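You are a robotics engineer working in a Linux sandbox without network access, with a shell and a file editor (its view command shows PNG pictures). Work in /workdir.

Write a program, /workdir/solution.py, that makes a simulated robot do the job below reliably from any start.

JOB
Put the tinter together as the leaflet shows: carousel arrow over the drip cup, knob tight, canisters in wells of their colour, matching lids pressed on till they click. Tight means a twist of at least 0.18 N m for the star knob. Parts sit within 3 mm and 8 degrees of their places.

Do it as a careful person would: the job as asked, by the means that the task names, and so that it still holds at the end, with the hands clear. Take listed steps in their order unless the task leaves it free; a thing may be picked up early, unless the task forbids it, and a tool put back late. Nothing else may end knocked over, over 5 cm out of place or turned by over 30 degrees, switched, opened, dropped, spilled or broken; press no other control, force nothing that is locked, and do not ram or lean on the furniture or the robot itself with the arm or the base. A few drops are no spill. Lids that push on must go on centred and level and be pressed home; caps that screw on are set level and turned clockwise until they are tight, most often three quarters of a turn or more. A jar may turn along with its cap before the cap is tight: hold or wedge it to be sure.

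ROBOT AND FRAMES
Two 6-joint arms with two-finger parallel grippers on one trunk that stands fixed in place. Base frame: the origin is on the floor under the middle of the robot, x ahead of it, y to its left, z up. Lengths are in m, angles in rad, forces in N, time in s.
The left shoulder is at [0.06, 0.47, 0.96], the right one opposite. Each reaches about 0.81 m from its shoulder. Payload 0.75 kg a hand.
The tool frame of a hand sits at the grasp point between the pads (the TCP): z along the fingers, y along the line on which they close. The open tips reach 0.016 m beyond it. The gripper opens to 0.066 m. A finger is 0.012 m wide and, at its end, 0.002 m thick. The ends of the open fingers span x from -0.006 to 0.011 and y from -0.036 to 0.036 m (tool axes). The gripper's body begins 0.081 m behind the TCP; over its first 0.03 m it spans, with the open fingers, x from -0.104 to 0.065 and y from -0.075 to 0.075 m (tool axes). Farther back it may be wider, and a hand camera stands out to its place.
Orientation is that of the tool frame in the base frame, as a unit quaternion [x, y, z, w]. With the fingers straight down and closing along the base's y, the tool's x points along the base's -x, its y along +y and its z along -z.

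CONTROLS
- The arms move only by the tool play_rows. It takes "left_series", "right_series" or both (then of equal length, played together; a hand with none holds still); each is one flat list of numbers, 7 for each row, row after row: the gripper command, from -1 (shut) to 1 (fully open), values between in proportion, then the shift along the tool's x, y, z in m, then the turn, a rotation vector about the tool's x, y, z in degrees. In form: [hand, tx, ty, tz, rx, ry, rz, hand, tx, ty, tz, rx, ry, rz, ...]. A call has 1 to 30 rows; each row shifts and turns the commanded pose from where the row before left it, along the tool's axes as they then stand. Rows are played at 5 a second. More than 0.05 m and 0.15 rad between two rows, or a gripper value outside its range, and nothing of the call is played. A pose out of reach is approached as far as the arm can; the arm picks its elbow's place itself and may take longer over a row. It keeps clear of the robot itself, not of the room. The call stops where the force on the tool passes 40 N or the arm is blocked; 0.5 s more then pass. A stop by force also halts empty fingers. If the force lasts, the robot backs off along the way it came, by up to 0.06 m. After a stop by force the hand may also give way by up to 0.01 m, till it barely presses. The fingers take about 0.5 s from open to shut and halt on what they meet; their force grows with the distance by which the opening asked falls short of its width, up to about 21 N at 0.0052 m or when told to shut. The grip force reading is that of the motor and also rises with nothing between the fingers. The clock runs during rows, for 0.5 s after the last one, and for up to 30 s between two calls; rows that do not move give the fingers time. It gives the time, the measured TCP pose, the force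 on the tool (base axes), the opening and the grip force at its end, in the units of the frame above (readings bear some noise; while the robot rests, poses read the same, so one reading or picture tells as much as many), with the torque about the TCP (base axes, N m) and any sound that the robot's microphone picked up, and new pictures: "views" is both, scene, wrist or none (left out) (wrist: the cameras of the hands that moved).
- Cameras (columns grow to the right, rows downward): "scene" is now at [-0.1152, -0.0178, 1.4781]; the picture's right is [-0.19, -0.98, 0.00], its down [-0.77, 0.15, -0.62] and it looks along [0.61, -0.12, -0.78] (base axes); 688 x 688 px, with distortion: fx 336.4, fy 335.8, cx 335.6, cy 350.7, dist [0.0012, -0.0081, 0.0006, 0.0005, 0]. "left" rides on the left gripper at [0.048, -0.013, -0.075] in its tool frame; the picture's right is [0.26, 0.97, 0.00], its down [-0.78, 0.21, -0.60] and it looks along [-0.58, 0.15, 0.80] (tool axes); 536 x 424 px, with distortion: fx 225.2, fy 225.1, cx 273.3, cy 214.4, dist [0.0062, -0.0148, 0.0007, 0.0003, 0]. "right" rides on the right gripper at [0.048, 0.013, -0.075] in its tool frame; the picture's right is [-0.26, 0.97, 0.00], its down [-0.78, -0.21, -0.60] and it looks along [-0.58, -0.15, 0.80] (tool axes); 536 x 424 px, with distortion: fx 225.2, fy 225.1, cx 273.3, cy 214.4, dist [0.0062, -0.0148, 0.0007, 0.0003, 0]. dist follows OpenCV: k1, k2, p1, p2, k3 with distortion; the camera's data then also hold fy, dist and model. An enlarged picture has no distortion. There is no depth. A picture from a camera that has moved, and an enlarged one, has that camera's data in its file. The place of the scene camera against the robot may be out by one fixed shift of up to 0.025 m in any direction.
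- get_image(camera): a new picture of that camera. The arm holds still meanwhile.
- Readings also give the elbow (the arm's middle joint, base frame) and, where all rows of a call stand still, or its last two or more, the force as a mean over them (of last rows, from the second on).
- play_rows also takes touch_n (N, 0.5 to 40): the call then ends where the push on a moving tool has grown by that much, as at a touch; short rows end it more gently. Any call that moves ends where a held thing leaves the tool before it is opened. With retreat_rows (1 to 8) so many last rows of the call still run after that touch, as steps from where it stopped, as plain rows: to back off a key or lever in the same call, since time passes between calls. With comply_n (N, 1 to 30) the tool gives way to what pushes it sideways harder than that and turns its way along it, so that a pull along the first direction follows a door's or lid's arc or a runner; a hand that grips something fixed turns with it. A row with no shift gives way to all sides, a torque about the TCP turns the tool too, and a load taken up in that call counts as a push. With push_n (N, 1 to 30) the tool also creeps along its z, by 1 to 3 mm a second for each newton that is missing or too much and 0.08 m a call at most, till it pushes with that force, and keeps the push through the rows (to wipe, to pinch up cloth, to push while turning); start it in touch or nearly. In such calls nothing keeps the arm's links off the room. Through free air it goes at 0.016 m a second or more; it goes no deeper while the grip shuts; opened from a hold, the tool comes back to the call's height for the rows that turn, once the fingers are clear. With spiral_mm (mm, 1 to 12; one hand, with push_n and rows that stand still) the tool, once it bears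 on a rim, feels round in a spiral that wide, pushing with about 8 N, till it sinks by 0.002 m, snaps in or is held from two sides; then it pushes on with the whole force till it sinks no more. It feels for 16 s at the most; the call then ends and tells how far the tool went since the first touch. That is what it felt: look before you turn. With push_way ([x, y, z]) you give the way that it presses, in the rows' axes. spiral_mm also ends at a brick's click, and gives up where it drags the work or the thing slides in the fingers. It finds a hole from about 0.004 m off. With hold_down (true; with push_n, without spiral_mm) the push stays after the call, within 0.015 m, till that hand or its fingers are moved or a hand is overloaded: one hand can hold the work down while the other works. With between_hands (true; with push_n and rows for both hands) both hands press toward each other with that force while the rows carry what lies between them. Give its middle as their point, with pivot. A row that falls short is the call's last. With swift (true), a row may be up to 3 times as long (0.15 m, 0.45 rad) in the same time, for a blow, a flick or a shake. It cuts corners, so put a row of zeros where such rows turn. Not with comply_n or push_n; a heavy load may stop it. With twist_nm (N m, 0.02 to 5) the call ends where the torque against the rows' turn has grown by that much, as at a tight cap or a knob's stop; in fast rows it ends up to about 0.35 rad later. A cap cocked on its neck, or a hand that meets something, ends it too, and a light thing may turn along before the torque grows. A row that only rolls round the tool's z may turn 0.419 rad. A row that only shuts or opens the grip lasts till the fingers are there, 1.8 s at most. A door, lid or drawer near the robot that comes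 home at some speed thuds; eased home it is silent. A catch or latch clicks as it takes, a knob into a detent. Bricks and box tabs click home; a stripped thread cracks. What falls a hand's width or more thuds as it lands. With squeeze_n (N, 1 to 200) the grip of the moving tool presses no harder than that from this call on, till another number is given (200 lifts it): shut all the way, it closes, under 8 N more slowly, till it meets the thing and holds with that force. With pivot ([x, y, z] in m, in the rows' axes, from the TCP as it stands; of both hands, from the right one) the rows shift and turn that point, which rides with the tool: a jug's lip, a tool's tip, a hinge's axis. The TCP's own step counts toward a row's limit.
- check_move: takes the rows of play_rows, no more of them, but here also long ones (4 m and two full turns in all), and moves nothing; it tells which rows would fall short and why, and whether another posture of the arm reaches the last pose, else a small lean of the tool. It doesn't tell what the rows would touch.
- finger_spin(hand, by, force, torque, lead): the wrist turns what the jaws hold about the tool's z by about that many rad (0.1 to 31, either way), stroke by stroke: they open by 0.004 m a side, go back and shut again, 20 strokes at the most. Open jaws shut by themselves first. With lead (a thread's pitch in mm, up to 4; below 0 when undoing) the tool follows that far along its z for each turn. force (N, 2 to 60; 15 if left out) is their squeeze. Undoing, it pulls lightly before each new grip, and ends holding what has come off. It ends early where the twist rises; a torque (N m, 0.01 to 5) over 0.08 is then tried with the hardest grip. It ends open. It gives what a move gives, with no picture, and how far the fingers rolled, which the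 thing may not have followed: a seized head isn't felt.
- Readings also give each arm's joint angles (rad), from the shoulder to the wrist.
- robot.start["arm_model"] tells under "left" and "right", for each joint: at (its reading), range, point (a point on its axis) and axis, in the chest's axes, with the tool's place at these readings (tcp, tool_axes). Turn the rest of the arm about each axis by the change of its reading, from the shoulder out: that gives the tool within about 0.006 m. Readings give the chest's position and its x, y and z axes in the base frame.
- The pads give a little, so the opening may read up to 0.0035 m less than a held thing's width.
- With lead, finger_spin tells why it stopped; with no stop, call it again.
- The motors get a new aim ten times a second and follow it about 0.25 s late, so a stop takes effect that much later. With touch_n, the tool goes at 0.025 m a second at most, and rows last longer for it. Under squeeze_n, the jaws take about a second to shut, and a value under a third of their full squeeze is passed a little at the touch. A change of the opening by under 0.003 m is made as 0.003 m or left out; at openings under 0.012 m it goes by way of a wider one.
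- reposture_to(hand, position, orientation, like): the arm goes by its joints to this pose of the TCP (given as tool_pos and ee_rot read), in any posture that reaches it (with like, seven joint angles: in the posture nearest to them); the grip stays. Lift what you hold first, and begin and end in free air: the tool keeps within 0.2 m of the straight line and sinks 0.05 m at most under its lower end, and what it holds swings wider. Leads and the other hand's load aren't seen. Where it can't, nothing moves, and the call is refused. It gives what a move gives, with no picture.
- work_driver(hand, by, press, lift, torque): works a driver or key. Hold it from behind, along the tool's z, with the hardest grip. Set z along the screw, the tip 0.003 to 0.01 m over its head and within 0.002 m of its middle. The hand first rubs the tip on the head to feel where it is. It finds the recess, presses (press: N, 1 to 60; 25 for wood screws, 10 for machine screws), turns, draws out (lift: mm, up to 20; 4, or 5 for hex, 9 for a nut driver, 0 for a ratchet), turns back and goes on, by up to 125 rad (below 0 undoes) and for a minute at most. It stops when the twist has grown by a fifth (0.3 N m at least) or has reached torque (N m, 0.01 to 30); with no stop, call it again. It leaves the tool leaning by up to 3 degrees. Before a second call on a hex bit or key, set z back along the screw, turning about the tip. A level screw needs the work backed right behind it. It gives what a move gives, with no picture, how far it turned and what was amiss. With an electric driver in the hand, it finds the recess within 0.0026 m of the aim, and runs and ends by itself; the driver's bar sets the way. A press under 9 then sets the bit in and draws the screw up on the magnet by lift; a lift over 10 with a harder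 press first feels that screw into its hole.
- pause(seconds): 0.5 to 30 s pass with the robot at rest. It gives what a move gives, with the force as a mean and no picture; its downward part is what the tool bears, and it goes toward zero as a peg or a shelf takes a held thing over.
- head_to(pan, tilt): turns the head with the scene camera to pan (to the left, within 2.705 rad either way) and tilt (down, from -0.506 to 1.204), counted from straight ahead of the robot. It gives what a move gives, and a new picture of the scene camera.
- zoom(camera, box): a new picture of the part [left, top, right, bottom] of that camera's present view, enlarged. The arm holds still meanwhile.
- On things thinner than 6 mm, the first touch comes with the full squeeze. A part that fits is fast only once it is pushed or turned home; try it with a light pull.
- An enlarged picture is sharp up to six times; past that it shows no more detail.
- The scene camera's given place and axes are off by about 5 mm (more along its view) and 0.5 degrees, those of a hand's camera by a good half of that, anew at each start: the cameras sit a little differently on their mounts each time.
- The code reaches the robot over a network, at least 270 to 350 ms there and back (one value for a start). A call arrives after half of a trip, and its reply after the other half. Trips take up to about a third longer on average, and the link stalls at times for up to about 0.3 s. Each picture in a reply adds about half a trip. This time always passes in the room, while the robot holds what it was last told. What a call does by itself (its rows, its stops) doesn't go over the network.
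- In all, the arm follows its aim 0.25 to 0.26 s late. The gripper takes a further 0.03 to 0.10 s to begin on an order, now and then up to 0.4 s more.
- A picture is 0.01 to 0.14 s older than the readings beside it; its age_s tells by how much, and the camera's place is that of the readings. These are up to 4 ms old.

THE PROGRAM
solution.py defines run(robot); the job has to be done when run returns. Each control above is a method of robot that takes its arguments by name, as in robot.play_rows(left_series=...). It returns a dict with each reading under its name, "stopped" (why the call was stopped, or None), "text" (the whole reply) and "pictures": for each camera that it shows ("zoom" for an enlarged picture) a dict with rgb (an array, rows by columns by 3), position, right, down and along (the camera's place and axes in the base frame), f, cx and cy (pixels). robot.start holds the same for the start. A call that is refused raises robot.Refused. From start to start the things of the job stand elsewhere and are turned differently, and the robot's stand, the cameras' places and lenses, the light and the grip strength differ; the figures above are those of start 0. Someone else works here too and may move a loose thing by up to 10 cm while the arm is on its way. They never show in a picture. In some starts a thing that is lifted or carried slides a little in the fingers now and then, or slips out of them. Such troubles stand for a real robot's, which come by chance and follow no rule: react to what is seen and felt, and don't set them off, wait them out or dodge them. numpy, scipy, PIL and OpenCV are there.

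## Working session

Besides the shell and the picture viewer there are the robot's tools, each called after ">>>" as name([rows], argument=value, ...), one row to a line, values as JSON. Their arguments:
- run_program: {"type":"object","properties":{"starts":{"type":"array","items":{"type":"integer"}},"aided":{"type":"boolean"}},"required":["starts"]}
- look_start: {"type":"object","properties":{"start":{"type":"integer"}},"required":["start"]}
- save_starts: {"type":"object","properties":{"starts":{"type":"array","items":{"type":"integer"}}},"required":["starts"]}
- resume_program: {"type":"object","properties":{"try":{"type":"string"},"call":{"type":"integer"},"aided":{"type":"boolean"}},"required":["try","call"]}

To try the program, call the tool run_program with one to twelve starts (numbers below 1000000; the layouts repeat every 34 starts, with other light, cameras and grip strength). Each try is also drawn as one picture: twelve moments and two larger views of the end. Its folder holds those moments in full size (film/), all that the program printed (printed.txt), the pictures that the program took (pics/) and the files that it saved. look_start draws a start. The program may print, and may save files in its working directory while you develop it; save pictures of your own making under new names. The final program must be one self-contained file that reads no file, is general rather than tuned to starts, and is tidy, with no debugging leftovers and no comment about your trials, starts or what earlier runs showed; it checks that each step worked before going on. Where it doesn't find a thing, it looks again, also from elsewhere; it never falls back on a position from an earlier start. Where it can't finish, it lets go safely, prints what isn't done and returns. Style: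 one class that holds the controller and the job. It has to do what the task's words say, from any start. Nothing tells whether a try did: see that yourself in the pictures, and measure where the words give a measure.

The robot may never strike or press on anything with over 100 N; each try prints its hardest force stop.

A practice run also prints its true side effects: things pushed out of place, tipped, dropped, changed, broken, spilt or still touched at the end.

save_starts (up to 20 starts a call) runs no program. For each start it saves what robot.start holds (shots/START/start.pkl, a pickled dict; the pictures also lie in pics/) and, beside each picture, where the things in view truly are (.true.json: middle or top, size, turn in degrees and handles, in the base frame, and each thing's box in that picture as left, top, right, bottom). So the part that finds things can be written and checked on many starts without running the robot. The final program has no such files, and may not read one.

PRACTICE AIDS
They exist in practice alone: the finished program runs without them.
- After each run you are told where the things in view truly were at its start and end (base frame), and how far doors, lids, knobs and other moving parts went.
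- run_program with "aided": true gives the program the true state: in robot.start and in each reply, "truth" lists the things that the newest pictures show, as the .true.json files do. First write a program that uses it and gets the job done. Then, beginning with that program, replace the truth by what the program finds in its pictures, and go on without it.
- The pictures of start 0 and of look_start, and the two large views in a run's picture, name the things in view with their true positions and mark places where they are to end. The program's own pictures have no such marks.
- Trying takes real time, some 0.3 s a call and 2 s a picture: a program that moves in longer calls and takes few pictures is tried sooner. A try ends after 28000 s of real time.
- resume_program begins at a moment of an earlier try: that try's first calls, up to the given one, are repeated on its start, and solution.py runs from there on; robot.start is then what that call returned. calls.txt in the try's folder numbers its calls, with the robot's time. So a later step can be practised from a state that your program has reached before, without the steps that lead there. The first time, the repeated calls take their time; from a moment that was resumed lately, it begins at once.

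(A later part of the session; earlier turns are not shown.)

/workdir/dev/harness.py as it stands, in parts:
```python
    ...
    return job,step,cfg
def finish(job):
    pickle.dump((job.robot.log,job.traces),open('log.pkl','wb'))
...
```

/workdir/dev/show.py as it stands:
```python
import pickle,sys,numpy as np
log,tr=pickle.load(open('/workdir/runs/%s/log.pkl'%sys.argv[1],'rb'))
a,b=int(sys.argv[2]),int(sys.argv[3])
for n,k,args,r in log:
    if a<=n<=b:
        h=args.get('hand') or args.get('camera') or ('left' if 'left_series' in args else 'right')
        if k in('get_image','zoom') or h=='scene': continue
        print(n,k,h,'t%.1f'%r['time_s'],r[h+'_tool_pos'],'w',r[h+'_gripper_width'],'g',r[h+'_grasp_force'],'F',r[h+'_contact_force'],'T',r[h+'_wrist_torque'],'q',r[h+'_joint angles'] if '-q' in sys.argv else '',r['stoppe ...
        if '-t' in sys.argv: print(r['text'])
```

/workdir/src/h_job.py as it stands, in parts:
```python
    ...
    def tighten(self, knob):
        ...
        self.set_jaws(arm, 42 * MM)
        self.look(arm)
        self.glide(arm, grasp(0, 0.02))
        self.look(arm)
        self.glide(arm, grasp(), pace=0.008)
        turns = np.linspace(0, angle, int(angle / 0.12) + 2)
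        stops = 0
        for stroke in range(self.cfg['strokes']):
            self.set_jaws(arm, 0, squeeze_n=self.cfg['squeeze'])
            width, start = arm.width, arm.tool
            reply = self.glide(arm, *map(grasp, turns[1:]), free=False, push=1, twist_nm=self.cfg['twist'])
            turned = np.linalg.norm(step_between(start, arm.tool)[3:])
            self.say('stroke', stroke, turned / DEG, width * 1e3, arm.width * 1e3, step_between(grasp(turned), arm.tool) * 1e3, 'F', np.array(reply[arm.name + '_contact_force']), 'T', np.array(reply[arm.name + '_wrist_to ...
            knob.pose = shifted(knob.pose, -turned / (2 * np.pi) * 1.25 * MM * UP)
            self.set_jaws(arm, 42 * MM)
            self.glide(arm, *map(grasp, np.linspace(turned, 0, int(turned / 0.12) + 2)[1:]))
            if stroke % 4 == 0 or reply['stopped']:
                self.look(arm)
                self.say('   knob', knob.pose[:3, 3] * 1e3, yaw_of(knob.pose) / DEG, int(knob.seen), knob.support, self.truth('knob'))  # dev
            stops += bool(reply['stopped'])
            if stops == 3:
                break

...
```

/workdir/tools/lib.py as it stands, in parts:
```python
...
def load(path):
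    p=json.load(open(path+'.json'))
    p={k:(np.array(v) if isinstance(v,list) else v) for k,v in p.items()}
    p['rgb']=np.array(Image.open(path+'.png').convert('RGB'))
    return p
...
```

```bash
cd /workdir && grep -v "look " runs/015_start105/trace.txt | cut -c1-260 | tail -32
```

```text
147 t244    knob [559.4 -2.4 858.2] 0.28 46 0.74 [([0.54, -0.01, 0.873], -93.0)]
149 t250 stroke 5 70.72 30.50 30.50 [-0.3 -0.2 0.6 1.3 -1.7 6.5] F [-3.3 -5.8 1.4] T [23.0 5.0 7.0] 
153 t259 stroke 6 70.34 30.50 30.50 [0.2 -0.3 0.0 -0.5 -2.9 5.5] F [-4.2 -6.2 0.1] T [24.0 7.0 7.0] 
157 t269 stroke 7 70.44 30.80 30.80 [0.6 0.1 -0.2 -0.6 -0.3 7.4] F [-2.9 -5.0 0.6] T [25.0 -1.0 10.0] 
161 t278 stroke 8 70.69 30.80 30.80 [-0.1 -0.3 0.3 0.0 -0.2 9.8] F [-5.8 -6.6 1.4] T [21.0 10.0 7.0] 
164 t283    knob [559.5 -2.3 857.3] 0.29 45 0.73 [([0.54, -0.01, 0.872], -16.0)]
166 t289 stroke 9 70.72 30.80 30.80 [1.5 -0.4 -0.2 7.8 -5.8 5.9] F [-2.5 -4.7 -0.5] T [26.0 7.0 9.0] 
170 t298 stroke 10 70.71 30.80 30.80 [1.2 -0.2 0.3 2.6 -3.2 2.5] F [-3.2 -6.0 1.5] T [27.0 5.0 6.0] 
174 t308 stroke 11 70.29 30.50 30.50 [0.5 -0.4 0.1 1.7 1.9 3.5] F [-3.4 -6.2 1.2] T [22.0 6.0 13.0] 
178 t318 stroke 12 70.49 30.50 30.50 [0.9 -0.1 -0.2 0.5 0.1 4.5] F [-4.7 -5.3 0.9] T [23.0 5.0 5.0] 
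181 t322    knob [559.4 -2.4 856.3] 0.29 46 0.70 [([0.54, -0.01, 0.871], 60.0)]
183 t328 stroke 13 70.36 30.80 30.80 [1.3 0.4 0.3 2.4 -2.2 6.9] F [-2.2 -4.4 1.1] T [25.0 5.0 6.0] 
187 t337 stroke 14 70.44 30.50 30.50 [1.3 0.5 1.1 4.4 -4.0 8.8] F [-3.2 -3.8 0.5] T [25.0 5.0 9.0] 
191 t347 stroke 15 70.01 30.50 30.50 [0.6 0.5 -0.0 4.8 0.2 5.4] F [-2.5 -5.0 0.8] T [12.0 5.0 3.0] 
195 t357 stroke 16 70.32 30.50 30.50 [0.4 0.2 -0.1 4.2 -2.2 6.2] F [-4.9 -7.6 0.3] T [24.0 -1.0 7.0] 
198 t361    knob [559.4 -2.4 855.3] 0.29 43 0.70 [([0.54, -0.01, 0.87], 135.0)]
200 t367 stroke 17 70.47 30.50 30.50 [2.3 0.2 0.7 4.6 0.5 5.9] F [-2.1 -5.5 0.5] T [28.0 0.0 7.0] 
204 t377 stroke 18 70.24 30.80 30.80 [1.8 -0.1 0.5 1.4 -1.7 4.3] F [-4.2 -6.1 -0.1] T [22.0 3.0 7.0] 
208 t387 stroke 19 70.32 30.50 30.50 [1.2 0.1 0.6 1.4 -1.6 5.8] F [-2.4 -4.3 0.8] T [17.0 9.0 9.0] 
212 t396 stroke 20 70.26 30.50 30.50 [1.1 0.1 0.3 1.3 -1.6 4.5] F [-3.1 -4.9 0.7] T [24.0 5.0 6.0] 
215 t401    knob [559.4 -2.4 854.4] 0.28 47 0.62 [([0.54, -0.01, 0.869], -150.0)]
217 t407 stroke 21 70.86 30.50 30.50 [0.3 -0.0 0.3 1.0 -0.7 10.0] F [-3.3 -6.0 0.1] T [23.0 9.0 9.0] 
221 t416 stroke 22 70.68 30.80 30.50 [0.5 -0.2 0.1 4.9 -3.2 7.7] F [-1.6 -3.6 0.3] T [23.0 9.0 9.0] 
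225 t426 stroke 23 70.57 30.80 30.80 [0.2 -0.1 0.5 2.4 -3.3 7.1] F [-3.6 -5.4 0.2] T [23.0 5.0 6.0] 
229 t435 stroke 24 70.45 30.50 30.50 [-0.6 -0.2 -0.1 -1.1 1.1 2.2] F [-4.7 -6.0 1.3] T [9.0 9.0 7.0] 
232 t440    knob [559.5 -2.4 853.4] 0.28 50 0.48 [([0.54, -0.01, 0.868], -72.0)]
234 t446 stroke 25 70.58 30.50 30.50 [-0.1 -0.2 -0.7 -1.9 0.7 5.7] F [-4.2 -6.1 1.2] T [26.0 5.0 9.0] 
238 t456 stroke 26 70.62 30.50 30.80 [0.4 -0.0 -0.4 0.9 -5.3 4.6] F [-2.8 -4.9 0.5] T [20.0 3.0 10.0] 
242 t465 stroke 27 70.28 30.50 30.50 [-0.1 -0.4 -0.5 -3.6 -5.6 -0.8] F [-3.3 -5.2 0.5] T [24.0 5.0 11.0] 
246 t475 stroke 28 70.76 30.50 30.50 [-0.2 -0.3 -0.1 -3.1 -2.8 5.8] F [-3.0 -5.8 0.4] T [28.0 5.0 8.0] 
249 t480    knob [559.5 -2.4 852.5] 0.28 47 0.60 [([0.54, -0.01, 0.867], 5.0)]
251 t486 stroke 29 70.58 30.50 30.50 [0.3 0.3 0.1 6.0 -2.2 8.9] F [-2.7 -4.5 0.8] T [29.0 -1.0 7.0] 
```

```bash
cd /workdir && sed -i "s/^def finish(job):/def finish(job):\n    job.checkpoint(99)/" dev/harness.py && sed -i "s/            self.set_jaws(arm, 0, squeeze_n=self.cfg\['squeeze'\])/            if stroke == 28: self.checkpoint(4)  # dev\n&/" src/h_job.py && echo '{"try":"013_start105","call":118,"strokes":50,"squeeze":15,"twist":0.3}' > dev/cfg.json
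```

```text
(no output)
```

>>> resume_program(try="013_start105", call=118, aided=true)

```text
start 105: the program ran to its end; ended at 726 s after 220 calls; force stops 0; side effects: none; picture: runs/016_start105/film.png
truly, at the start (base frame, m): drip cup middle [0.382, 0.379, 0.756], turned -105.0 degrees; tinter carousel middle [0.564, 0.251, 0.757], turned -89.0 degrees; brass spacer middle [0.506, 0.408, 0.744], turned -94.0 degrees; red tint canister middle [0.362, -0.301, 0.777], turned 12.0 degrees; tint stirrer middle [0.643, -0.166, 0.794], turned -31.0 degrees; pump plunger middle [0.743, -0.211, 0.799], turned -96.0 degrees; yellow tint canister middle [0.338, -0.035, 0.777], turned 38.0 degrees; tint stirrer middle [0.607, -0.235, 0.794], turned -16.0 degrees; pump plunger middle [0.737, -0.261, 0.799], turned -96.0 degrees; blue tint canister middle [0.418, -0.418, 0.777], turned 6.0 degrees; tint stirrer middle [0.656, -0.324, 0.794], turned -13.0 degrees; pump plunger middle [0.732, -0.311, 0.799], turned -96.0 degrees; green tint canister middle [0.44, -0.16, 0.777], turned -34.0 degrees; tint stirrer middle [0.602, -0.397, 0.794], turned 31.0 degrees; pump plunger middle [0.726, -0.361, 0.799], turned -96.0 degrees; star knob middle [0.57, 0.436, 0.754], turned -72.0 degrees
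truly, at the end (base frame, m): drip cup middle [0.45, -0.011, 0.764], turned -172.0 degrees; tinter carousel middle [0.541, -0.01, 0.827], turned -90.0 degrees; brass spacer middle [0.54, -0.01, 0.848], turned -176.0 degrees; red tint canister middle [0.362, -0.301, 0.777], turned 12.0 degrees; tint stirrer middle [0.643, -0.166, 0.794], turned -31.0 degrees; pump plunger middle [0.743, -0.211, 0.799], turned -96.0 degrees; yellow tint canister middle [0.338, -0.035, 0.777], turned 38.0 degrees; tint stirrer middle [0.607, -0.235, 0.794], turned -16.0 degrees; pump plunger middle [0.737, -0.261, 0.799], turned -96.0 degrees; blue tint canister middle [0.418, -0.418, 0.777], turned 6.0 degrees; tint stirrer middle [0.656, -0.324, 0.794], turned -13.0 degrees; green tint canister middle [0.44, -0.16, 0.777], turned -34.0 degrees; tint stirrer middle [0.602, -0.397, 0.794], turned 31.0 degrees; star knob middle [0.54, -0.01, 0.867], turned -100.0 degrees; red canister lid middle [0.498, -0.248, 0.748], turned -95.0 degrees; yellow canister lid middle [0.526, -0.448, 0.748], turned -103.0 degrees
```

```bash
cd /workdir && grep -v "look " runs/016_start105/trace.txt | cut -c1-260 | tail -16
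```

```text
289 t591 stroke 38 69.84 30.50 30.50 [0.8 -0.2 0.7 -5.8 -6.3 4.9] F [-2.1 -5.5 -0.2] T [-4.0 -3.0 26.0] 
293 t603 stroke 39 69.96 30.50 30.50 [1.0 -0.4 1.2 -3.9 -4.4 7.8] F [-3.6 -5.9 0.7] T [3.0 4.0 25.0] 
297 t615 stroke 40 69.92 30.80 30.50 [0.7 -0.1 1.4 -6.4 -6.4 8.1] F [-2.0 -6.4 0.4] T [10.0 3.0 32.0] 
300 t619    knob [559.2 -2.4 849.6] 0.25 29 0.34 [([0.54, -0.01, 0.867], -98.0)]
302 t627 stroke 41 70.11 30.80 30.50 [1.0 0.1 1.5 -3.6 -9.2 10.1] F [-3.7 -6.7 0.0] T [9.0 3.0 30.0] 
306 t639 stroke 42 69.95 30.80 30.50 [1.2 -0.0 1.1 -2.4 -6.7 9.8] F [-2.6 -5.1 0.0] T [9.0 1.0 29.0] 
310 t651 stroke 43 69.76 30.80 30.80 [1.1 -0.2 0.8 -0.6 -4.9 7.0] F [-2.9 -5.3 1.3] T [12.0 5.0 28.0] 
314 t662 stroke 44 69.50 30.80 30.50 [0.9 -0.2 0.7 -5.4 -11.5 4.5] F [-3.7 -6.5 1.0] T [7.0 2.0 28.0] 
317 t667    knob [559.0 -2.4 848.6] 0.25 29 0.24 [([0.54, -0.01, 0.867], -99.0)]
319 t675 stroke 45 69.93 30.80 30.50 [1.2 -0.2 1.5 -4.8 -4.3 3.1] F [-4.1 -6.4 -0.3] T [-11.0 -5.0 17.0] 
323 t686 stroke 46 69.78 30.80 30.80 [1.5 -0.2 1.1 -5.3 -7.1 2.1] F [-2.9 -6.4 1.0] T [6.0 3.0 30.0] 
327 t698 stroke 47 69.74 30.80 30.50 [1.7 -0.2 1.5 -1.9 -10.8 3.9] F [-3.6 -5.8 0.4] T [13.0 4.0 28.0] 
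331 t709 stroke 48 69.59 30.80 30.50 [2.2 0.0 1.4 -2.6 -7.2 3.8] F [-3.7 -6.7 -0.3] T [4.0 5.0 31.0] 
334 t713    knob [559.1 -2.4 847.7] 0.25 27 0.19 [([0.54, -0.01, 0.867], -100.0)]
336 t722 stroke 49 69.91 30.80 30.50 [0.9 -0.1 1.2 -7.2 -5.1 4.0] F [-4.3 -6.0 1.2] T [9.0 1.0 33.0] 
338 t726 == checkpoint 99
```

```bash
cd /workdir && grep -v "look " runs/016_start105/trace.txt | cut -c1-260 | tail -31 | head -16; python dev/show.py 016_start105 255 268 | cut -c1-250
```

```text
242 t465 stroke 27 70.11 30.50 30.50 [1.4 -0.0 1.8 9.2 -3.7 4.9] F [-0.2 -4.3 0.9] T [27.0 1.0 9.0] 
244 t470 == checkpoint 4
246 t475 stroke 28 70.19 30.50 30.50 [0.3 -0.2 1.0 1.8 0.7 2.1] F [-3.2 -5.2 0.9] T [24.0 2.0 6.0] 
249 t479    knob [559.3 -2.5 852.5] 0.27 46 0.61 [([0.54, -0.01, 0.867], 10.0)]
251 t485 stroke 29 70.09 30.80 30.80 [0.9 0.4 1.4 3.1 -5.7 8.4] F [-0.2 -3.5 0.1] T [25.0 1.0 8.0] 
255 t496 stroke 30 69.68 30.80 30.50 [-0.4 0.0 1.2 -7.3 -2.8 6.7] F [-3.7 -6.3 0.5] T [4.0 -2.0 26.0] 
259 t508 stroke 31 69.83 30.50 30.50 [-0.7 0.2 1.2 -5.3 -4.5 9.4] F [-3.0 -6.2 1.2] T [5.0 3.0 27.0] 
263 t520 stroke 32 69.89 30.80 30.50 [0.1 0.4 1.9 -8.4 -7.1 7.9] F [-3.8 -6.1 1.8] T [7.0 0.0 29.0] 
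266 t524    knob [559.3 -2.4 851.5] 0.26 30 0.50 [([0.54, -0.01, 0.867], -96.0)]
268 t532 stroke 33 69.65 30.50 30.50 [0.5 -0.3 0.9 -9.7 -4.9 5.1] F [-4.2 -6.5 1.6] T [7.0 -1.0 23.0] 
272 t544 stroke 34 69.61 30.50 30.50 [-0.0 -0.5 0.4 -8.5 -4.7 0.5] F [-2.9 -5.0 0.5] T [-10.0 -1.0 20.0] 
276 t556 stroke 35 69.98 30.50 30.50 [0.4 -0.3 1.6 -4.5 -6.3 8.1] F [-4.5 -6.3 2.0] T [4.0 -1.0 27.0] 
280 t567 stroke 36 69.32 30.50 30.50 [0.3 -0.1 1.1 -4.5 -7.4 2.7] F [-3.9 -5.5 0.7] T [5.0 -1.0 27.0] 
283 t572    knob [559.3 -2.4 850.6] 0.26 31 0.39 [([0.54, -0.01, 0.867], -97.0)]
285 t579 stroke 37 70.03 30.80 30.50 [0.2 -0.4 0.1 -6.5 -6.4 9.7] F [-2.2 -4.5 0.3] T [8.0 1.0 28.0] 
289 t591 stroke 38 69.84 30.50 30.50 [0.8 -0.2 0.7 -5.8 -6.3 4.9] F [-2.1 -5.5 -0.2] T [-4.0 -3.0 26.0] 
255 play_rows right t495.6 [0.5347, 0.0004, 0.8909] w 0.0305 g 13.3 F [-3.7, -6.3, 0.5] T [0.04, -0.02, 0.26] q   
256 play_rows right t497.0 [0.5342, 0.0009, 0.8908] w 0.0426 g 0.2 F [-2.2, -4.2, 0.5] T [0.0, -0.01, 0.03] q   
257 play_rows right t500.5 [0.5334, -0.0061, 0.8765] w 0.0426 g 0.1 F [-5.5, -2.6, 0.2] T [-0.03, -0.02, -0.01] q   
258 play_rows right t502.2 [0.5335, -0.0044, 0.8765] w 0.0305 g 13.9 F [-3.6, -1.8, -0.3] T [0.08, -0.12, -0.18] q   
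259 play_rows right t507.9 [0.5343, 0.0006, 0.8906] w 0.0305 g 13.3 F [-3.0, -6.2, 1.2] T [0.05, 0.03, 0.27] q   
260 play_rows right t509.2 [0.5341, 0.0003, 0.8889] w 0.0426 g 0.2 F [-4.4, -5.6, 0.9] T [0.01, -0.02, 0.05] q   
261 play_rows right t512.5 [0.5337, -0.0066, 0.8762] w 0.0426 g 0.0 F [-6.1, -3.6, 0.3] T [0.01, 0.03, -0.06] q   
262 play_rows right t514.2 [0.5336, -0.0054, 0.877] w 0.0308 g 12.6 F [-4.6, -3.3, -0.3] T [0.06, -0.17, -0.2] q   
263 play_rows right t519.9 [0.5352, 0.0008, 0.8912] w 0.0305 g 12.4 F [-3.8, -6.1, 1.8] T [0.07, 0.0, 0.29] q   
264 play_rows right t521.2 [0.5347, 0.001, 0.8907] w 0.0426 g 0.0 F [-2.1, -2.8, 0.8] T [-0.04, -0.02, 0.01] q   
265 play_rows right t524.5 [0.534, -0.0067, 0.8758] w 0.0426 g 0.1 F [-6.7, -4.7, -0.1] T [-0.04, -0.04, -0.02] q   
267 play_rows right t527.0 [0.5334, -0.0056, 0.8757] w 0.0305 g 13.6 F [-2.8, -2.2, 3.1] T [0.03, 0.17, 0.12] q   
268 play_rows right t532.0 [0.5354, 0.0006, 0.8901] w 0.0305 g 13.0 F [-4.2, -6.5, 1.6] T [0.07, -0.01, 0.23] q   
```

```bash
cd /workdir && sed -i "s/if stroke % 4 == 0 or reply\['stopped'\]:/if True:/; s/if stops == 3:/if stops == 4:/" src/h_job.py && echo '{"try":"016_start105","call":244,"strokes":8,"squeeze":200,"twist":0.3}' > dev/cfg.json
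```

```text
(no output)
```

>>> resume_program(try="016_start105", call=244, aided=true)

```text
start 105: the program ran to its end; ended at 539 s after 41 calls; force stops 0; side effects: none; picture: runs/017_start105/film.png
truly, at the start (base frame, m): drip cup middle [0.382, 0.379, 0.756], turned -105.0 degrees; tinter carousel middle [0.564, 0.251, 0.757], turned -89.0 degrees; brass spacer middle [0.506, 0.408, 0.744], turned -94.0 degrees; red tint canister middle [0.362, -0.301, 0.777], turned 12.0 degrees; tint stirrer middle [0.643, -0.166, 0.794], turned -31.0 degrees; pump plunger middle [0.743, -0.211, 0.799], turned -96.0 degrees; yellow tint canister middle [0.338, -0.035, 0.777], turned 38.0 degrees; tint stirrer middle [0.607, -0.235, 0.794], turned -16.0 degrees; pump plunger middle [0.737, -0.261, 0.799], turned -96.0 degrees; blue tint canister middle [0.418, -0.418, 0.777], turned 6.0 degrees; tint stirrer middle [0.656, -0.324, 0.794], turned -13.0 degrees; pump plunger middle [0.732, -0.311, 0.799], turned -96.0 degrees; green tint canister middle [0.44, -0.16, 0.777], turned -34.0 degrees; tint stirrer middle [0.602, -0.397, 0.794], turned 31.0 degrees; pump plunger middle [0.726, -0.361, 0.799], turned -96.0 degrees; star knob middle [0.57, 0.436, 0.754], turned -72.0 degrees
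truly, at the end (base frame, m): drip cup middle [0.45, -0.011, 0.764], turned -172.0 degrees; tinter carousel middle [0.541, -0.01, 0.827], turned -90.0 degrees; brass spacer middle [0.54, -0.01, 0.848], turned -176.0 degrees; red tint canister middle [0.362, -0.301, 0.777], turned 12.0 degrees; tint stirrer middle [0.643, -0.166, 0.794], turned -31.0 degrees; pump plunger middle [0.743, -0.211, 0.799], turned -96.0 degrees; yellow tint canister middle [0.338, -0.035, 0.777], turned 38.0 degrees; tint stirrer middle [0.607, -0.235, 0.794], turned -16.0 degrees; pump plunger middle [0.737, -0.261, 0.799], turned -96.0 degrees; blue tint canister middle [0.418, -0.418, 0.777], turned 6.0 degrees; tint stirrer middle [0.656, -0.324, 0.794], turned -13.0 degrees; pump plunger middle [0.732, -0.311, 0.799], turned -96.0 degrees; green tint canister middle [0.44, -0.16, 0.777], turned -34.0 degrees; tint stirrer middle [0.602, -0.397, 0.794], turned 31.0 degrees; star knob middle [0.54, -0.01, 0.867], turned -101.0 degrees; red canister lid middle [0.498, -0.248, 0.748], turned -95.0 degrees
262 t502 STOP stopped in row 6 (right hand): the torque grew by the amount asked; the commanded pose is 
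272 t520 STOP stopped in row 3 (right hand): the held thing left the tool; the commanded pose is now the
277 t528 STOP stopped in row 5 (right hand): the held thing left the tool; the commanded pose is now the
282 t535 STOP stopped in row 3 (right hand): the torque grew by the amount asked; the commanded pose is
```

```bash
cd /workdir && grep -v "look " runs/017_start105/trace.txt | cut -c1-260 | tail -24
```

```text
244 t470 strokes right [-40.0 260.0] 80.00 2.30 [0.7 0.9 0.8 0.5 1.0 -1.0]
244 t470   travel 0 0
252 t482 stroke 0 80.33 30.50 30.50 [0.5 -0.5 0.8 5.8 0.5 -0.9] F [-5.9 -7.4 0.5] T [54.0 -4.0 7.0] 
255 t487    knob [559.3 -2.5 852.4] 0.26 46 0.50 [([0.54, -0.01, 0.867], -1.0)]
257 t493 stroke 1 80.25 30.20 30.20 [0.0 -0.5 -0.2 -0.7 1.9 4.1] F [-5.4 -5.7 0.6] T [29.0 3.0 9.0] 
260 t497    knob [559.4 -2.4 852.2] 0.27 46 0.63 [([0.54, -0.01, 0.867], -82.0)]
262 t502 STOP stopped in row 6 (right hand): the torque grew by the amount asked; the commanded pose is now the measured one
262 t502 stroke 2 18.21 30.50 30.50 [-0.0 0.2 -0.1 0.4 2.6 9.0] F [0.0 0.9 -2.4] T [1.0 -15.0 -38.0] 
265 t505    knob [559.3 -2.5 852.1] 0.26 45 0.62 [([0.54, -0.01, 0.867], -101.0)]
267 t511 stroke 3 79.97 0.00 0.00 [1.8 4.4 16.0 10.0 -24.5 19.0] F [-4.5 -5.3 1.0] T [-2.0 -3.0 5.0] 
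270 t516    knob [559.2 -2.4 851.9] 0.26 35 0.74 [([0.54, -0.01, 0.867], -101.0)]
272 t520 STOP stopped in row 3 (right hand): the held thing left the tool; the commanded pose is now the measured one
272 t520 stroke 4 11.29 28.00 0.00 [-1.6 8.5 16.3 18.7 -22.2 21.7] F [0.0 1.2 0.0] T [-2.0 3.0 -2.0] 
275 t523    knob [559.2 -2.4 851.9] 0.24 34 0.71 [([0.54, -0.01, 0.867], -101.0)]
277 t528 STOP stopped in row 5 (right hand): the held thing left the tool; the commanded pose is now the measured one
277 t528 stroke 5 26.09 28.80 0.00 [-2.6 8.4 16.2 30.4 -15.8 4.9] F [-0.1 -1.3 1.2] T [3.0 -4.0 -5.0] 
280 t531    knob [559.1 -2.3 851.8] 0.23 32 0.62 [([0.54, -0.01, 0.867], -101.0)]
282 t535 STOP stopped in row 3 (right hand): the torque grew by the amount asked; the commanded pose is now the measured one
282 t535 stroke 6 11.67 29.10 29.10 [1.2 2.3 9.2 10.8 -19.5 7.5] F [-1.8 -1.3 -3.7] T [7.0 -9.0 -36.0] 
285 t538    knob [559.0 -2.3 851.8] 0.22 32 0.59 [([0.54, -0.01, 0.867], -101.0)]
285 t538 == checkpoint 99
```

```bash
cd /workdir && cat > /tmp/t.py <<'E'
exec(open('/workdir/dev/harness.py').read())
for run in ('017_start105','013_start105'):
    log,tr=pickle.load(open('runs/%s/log.pkl'%run,'rb'))
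    for t in tr:
        if run[:3]=='017' or 200<t[0]<240: print(t[0],t[1],'read-q mrad',((t[3]-t[2])*1e3).round(0),'bias',(t[6]*1e3).round(0),(t[8]*1e3).round(1))
E
python /tmp/t.py; python dev/show.py 017_start105 261 267 | cut -c1-150
```

```text
248 right read-q mrad [ 1. -4.  3. -3. -3.  3.] bias [ 3. -2.  3. -1.  0. -3.] [-0.2  0.2  1.2 -0.4 -2.4 -2. ]
250 right read-q mrad [ 1. -6.  8.  5. -7. -5.] bias [ 2. -1.  3. -1.  1. -4.] [-0.7  0.9  1.4  4.6 -3.4  0.5]
252 right read-q mrad [-1. -1. -0.  1.  1.  6.] bias [ 2.  1.  0. -2.  3. -2.] [ 0.5 -0.5  0.8  5.7  0.5 -6.7]
254 right read-q mrad [ 1.  1. -0. -2.  5.  1.] bias [ 2.  1.  0. -2.  3. -2.] [-0.9 -0.2 -0.7 -3.6  2.7  3. ]
257 right read-q mrad [-1. -1.  1.  2.  1. -1.] bias [ 2.  0.  0. -1.  2. -2.] [ 0.  -0.5 -0.2 -0.7  1.9 -0.3]
259 right read-q mrad [ 1. -5. 13.  2. -8. -6.] bias [ 2.  0.  0. -1.  2. -2.] [-1.2  0.1 -0.8 -0.  -2.1  1. ]
262 right read-q mrad [ -233.  -183.   352.  1021.  -395. -1739.] bias [ 1.  2. -3. -2.  4. -1.] [   1.8   -2.7   -0.1    2.9    5.1 1087.5]
264 right read-q mrad [ -3. -12. -27.   4.  16.  -7.] bias [ 1.  2. -3. -2.  4. -1.] [  3.    1.8  17.4  17.9 -21.6  10.6]
267 right read-q mrad [  3. -14. -15.  -6.  -4. -19.] bias [ 2.  5.  0. -3.  1.  1.] [  1.8   4.4  16.   10.  -24.5  19.6]
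269 right read-q mrad [ -2. -10. -20.   8.  11. -13.] bias [ 2.  5.  0. -3.  1.  1.] [  2.3   1.9  13.9  17.4 -19.5  12. ]
272 right read-q mrad [ -248.  -164.   270.  1114.  -304. -1916.] bias [ 3.  8.  3. -5. -2.  4.] [   0.5    5.4   16.3    4.4  -27.5 1220.9]
274 right read-q mrad [ -3. -11. -12.  -4.   1.  10.] bias [ 3.  8.  3. -5. -2.  4.] [  3.8   0.1  11.4  11.2 -13.2  -8.9]
277 right read-q mrad [ -189.  -227.   394.   879.  -484. -1485.] bias [ 4. 11.  6. -4. -2.  1.] [ -1.2   5.7  16.2  21.8 -26.4 945.6]
279 right read-q mrad [  2. -11.  -4.  -3.  -5.   2.] bias [ 4. 11.  6. -4. -2.  1.] [  1.3   1.8   8.9   8.5 -15.9  -1.8]
282 right read-q mrad [ -254.  -168.   299.  1106.  -327. -1905.] bias [ 3. 14.  7. -3. -1.  1.] [   3.3   -0.9    9.2   -0.9  -20.4 1200. ]
284 right read-q mrad [ -2.   7. -30.   1.  20.  -7.] bias [ 3. 14.  7. -3. -1.  1.] [ 1.7  1.4  5.5  4.8 -7.9 14.5]
202 right read-q mrad [ 1.  0. -3. -1. -0.  1.] bias [ 0.  2. -4.  1.  1. -2.] [ 0.2  0.9  0.6  2.6 -2.7  0.3]
204 right read-q mrad [-1.  1. -3. -1.  1.  0.] bias [ 0.  2. -2.  2.  2. -2.] [ 1.2  0.1  0.5  1.4 -2.2 -1.3]
209 right read-q mrad [ -0. -18.   5.  -1.  -8.   0.] bias [ 0.  2. -1.  2.  1. -2.] [  1.1   1.1   7.7  17.3 -11.2   0.3]
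218 right read-q mrad [  0.   6. -15.   1.  10.   0.] bias [ 0.  2. -1.  2.  1. -2.] [ 0.1  0.9  1.  -0.9  1.6 -0.3]
220 right read-q mrad [ 1. -2. -0.  0. -3. -0.] bias [ 0.  0.  2.  2. -2. -2.] [ 0.   1.3  1.1  5.4 -2.9  1.4]
225 right read-q mrad [ -0. -18.  -2.  -0.  -2.  -3.] bias [ 0.  1.  2.  2. -1. -2.] [  1.    1.3   9.8  19.2 -11.1   2.8]
233 right read-q mrad [-0.  4. -5. -1.  1.  4.] bias [ 0.  1.  2.  2. -1. -2.] [ 0.7  0.4 -0.5 -1.  -2.2 -3.4]
235 right read-q mrad [ 0.  2. -3.  3.  3. -1.] bias [ 0. -0.  3.  2. -1. -3.] [-0.5  0.4 -0.1  0.3  3.6 -0.2]
238 right read-q mrad [  0. -10.  23.   2. -14.  -4.] bias [ 0. -1.  4.  1. -2. -3.] [-1.4 -1.6 -1.3  2.4  1.7  2.3]
261 play_rows right t499.7 [0.5335, -0.0059, 0.8756] w 0.0305 g 27.0 F [-5.8, -5.0, 0.1] T [-0.01, -0.31, -0.11] q   
262 play_rows right t501.7 [0.5324, -0.0041, 0.8788] w 0.0305 g 27.2 F [0.0, 0.9, -2.4] T [0.01, -0.15, -0.38] q  stopped in row 6 (right hand): the t
263 play_rows right t503.0 [0.5298, -0.0041, 0.8782] w 0.0423 g 0.1 F [-4.7, -3.1, 0.2] T [0.02, -0.04, -0.05] q   
264 play_rows right t504.7 [0.5372, -0.004, 0.8933] w 0.0423 g 0.1 F [-6.3, -4.7, -1.0] T [0.01, -0.02, -0.02] q   
266 play_rows right t506.8 [0.5368, -0.0028, 0.8939] w 0.0 g 21.2 F [-3.5, -3.3, -0.7] T [-0.08, 0.0, 0.02] q   
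267 play_rows right t510.6 [0.5373, 0.005, 0.9072] w 0.0 g 21.1 F [-4.5, -5.3, 1.0] T [-0.02, -0.03, 0.05] q   
```

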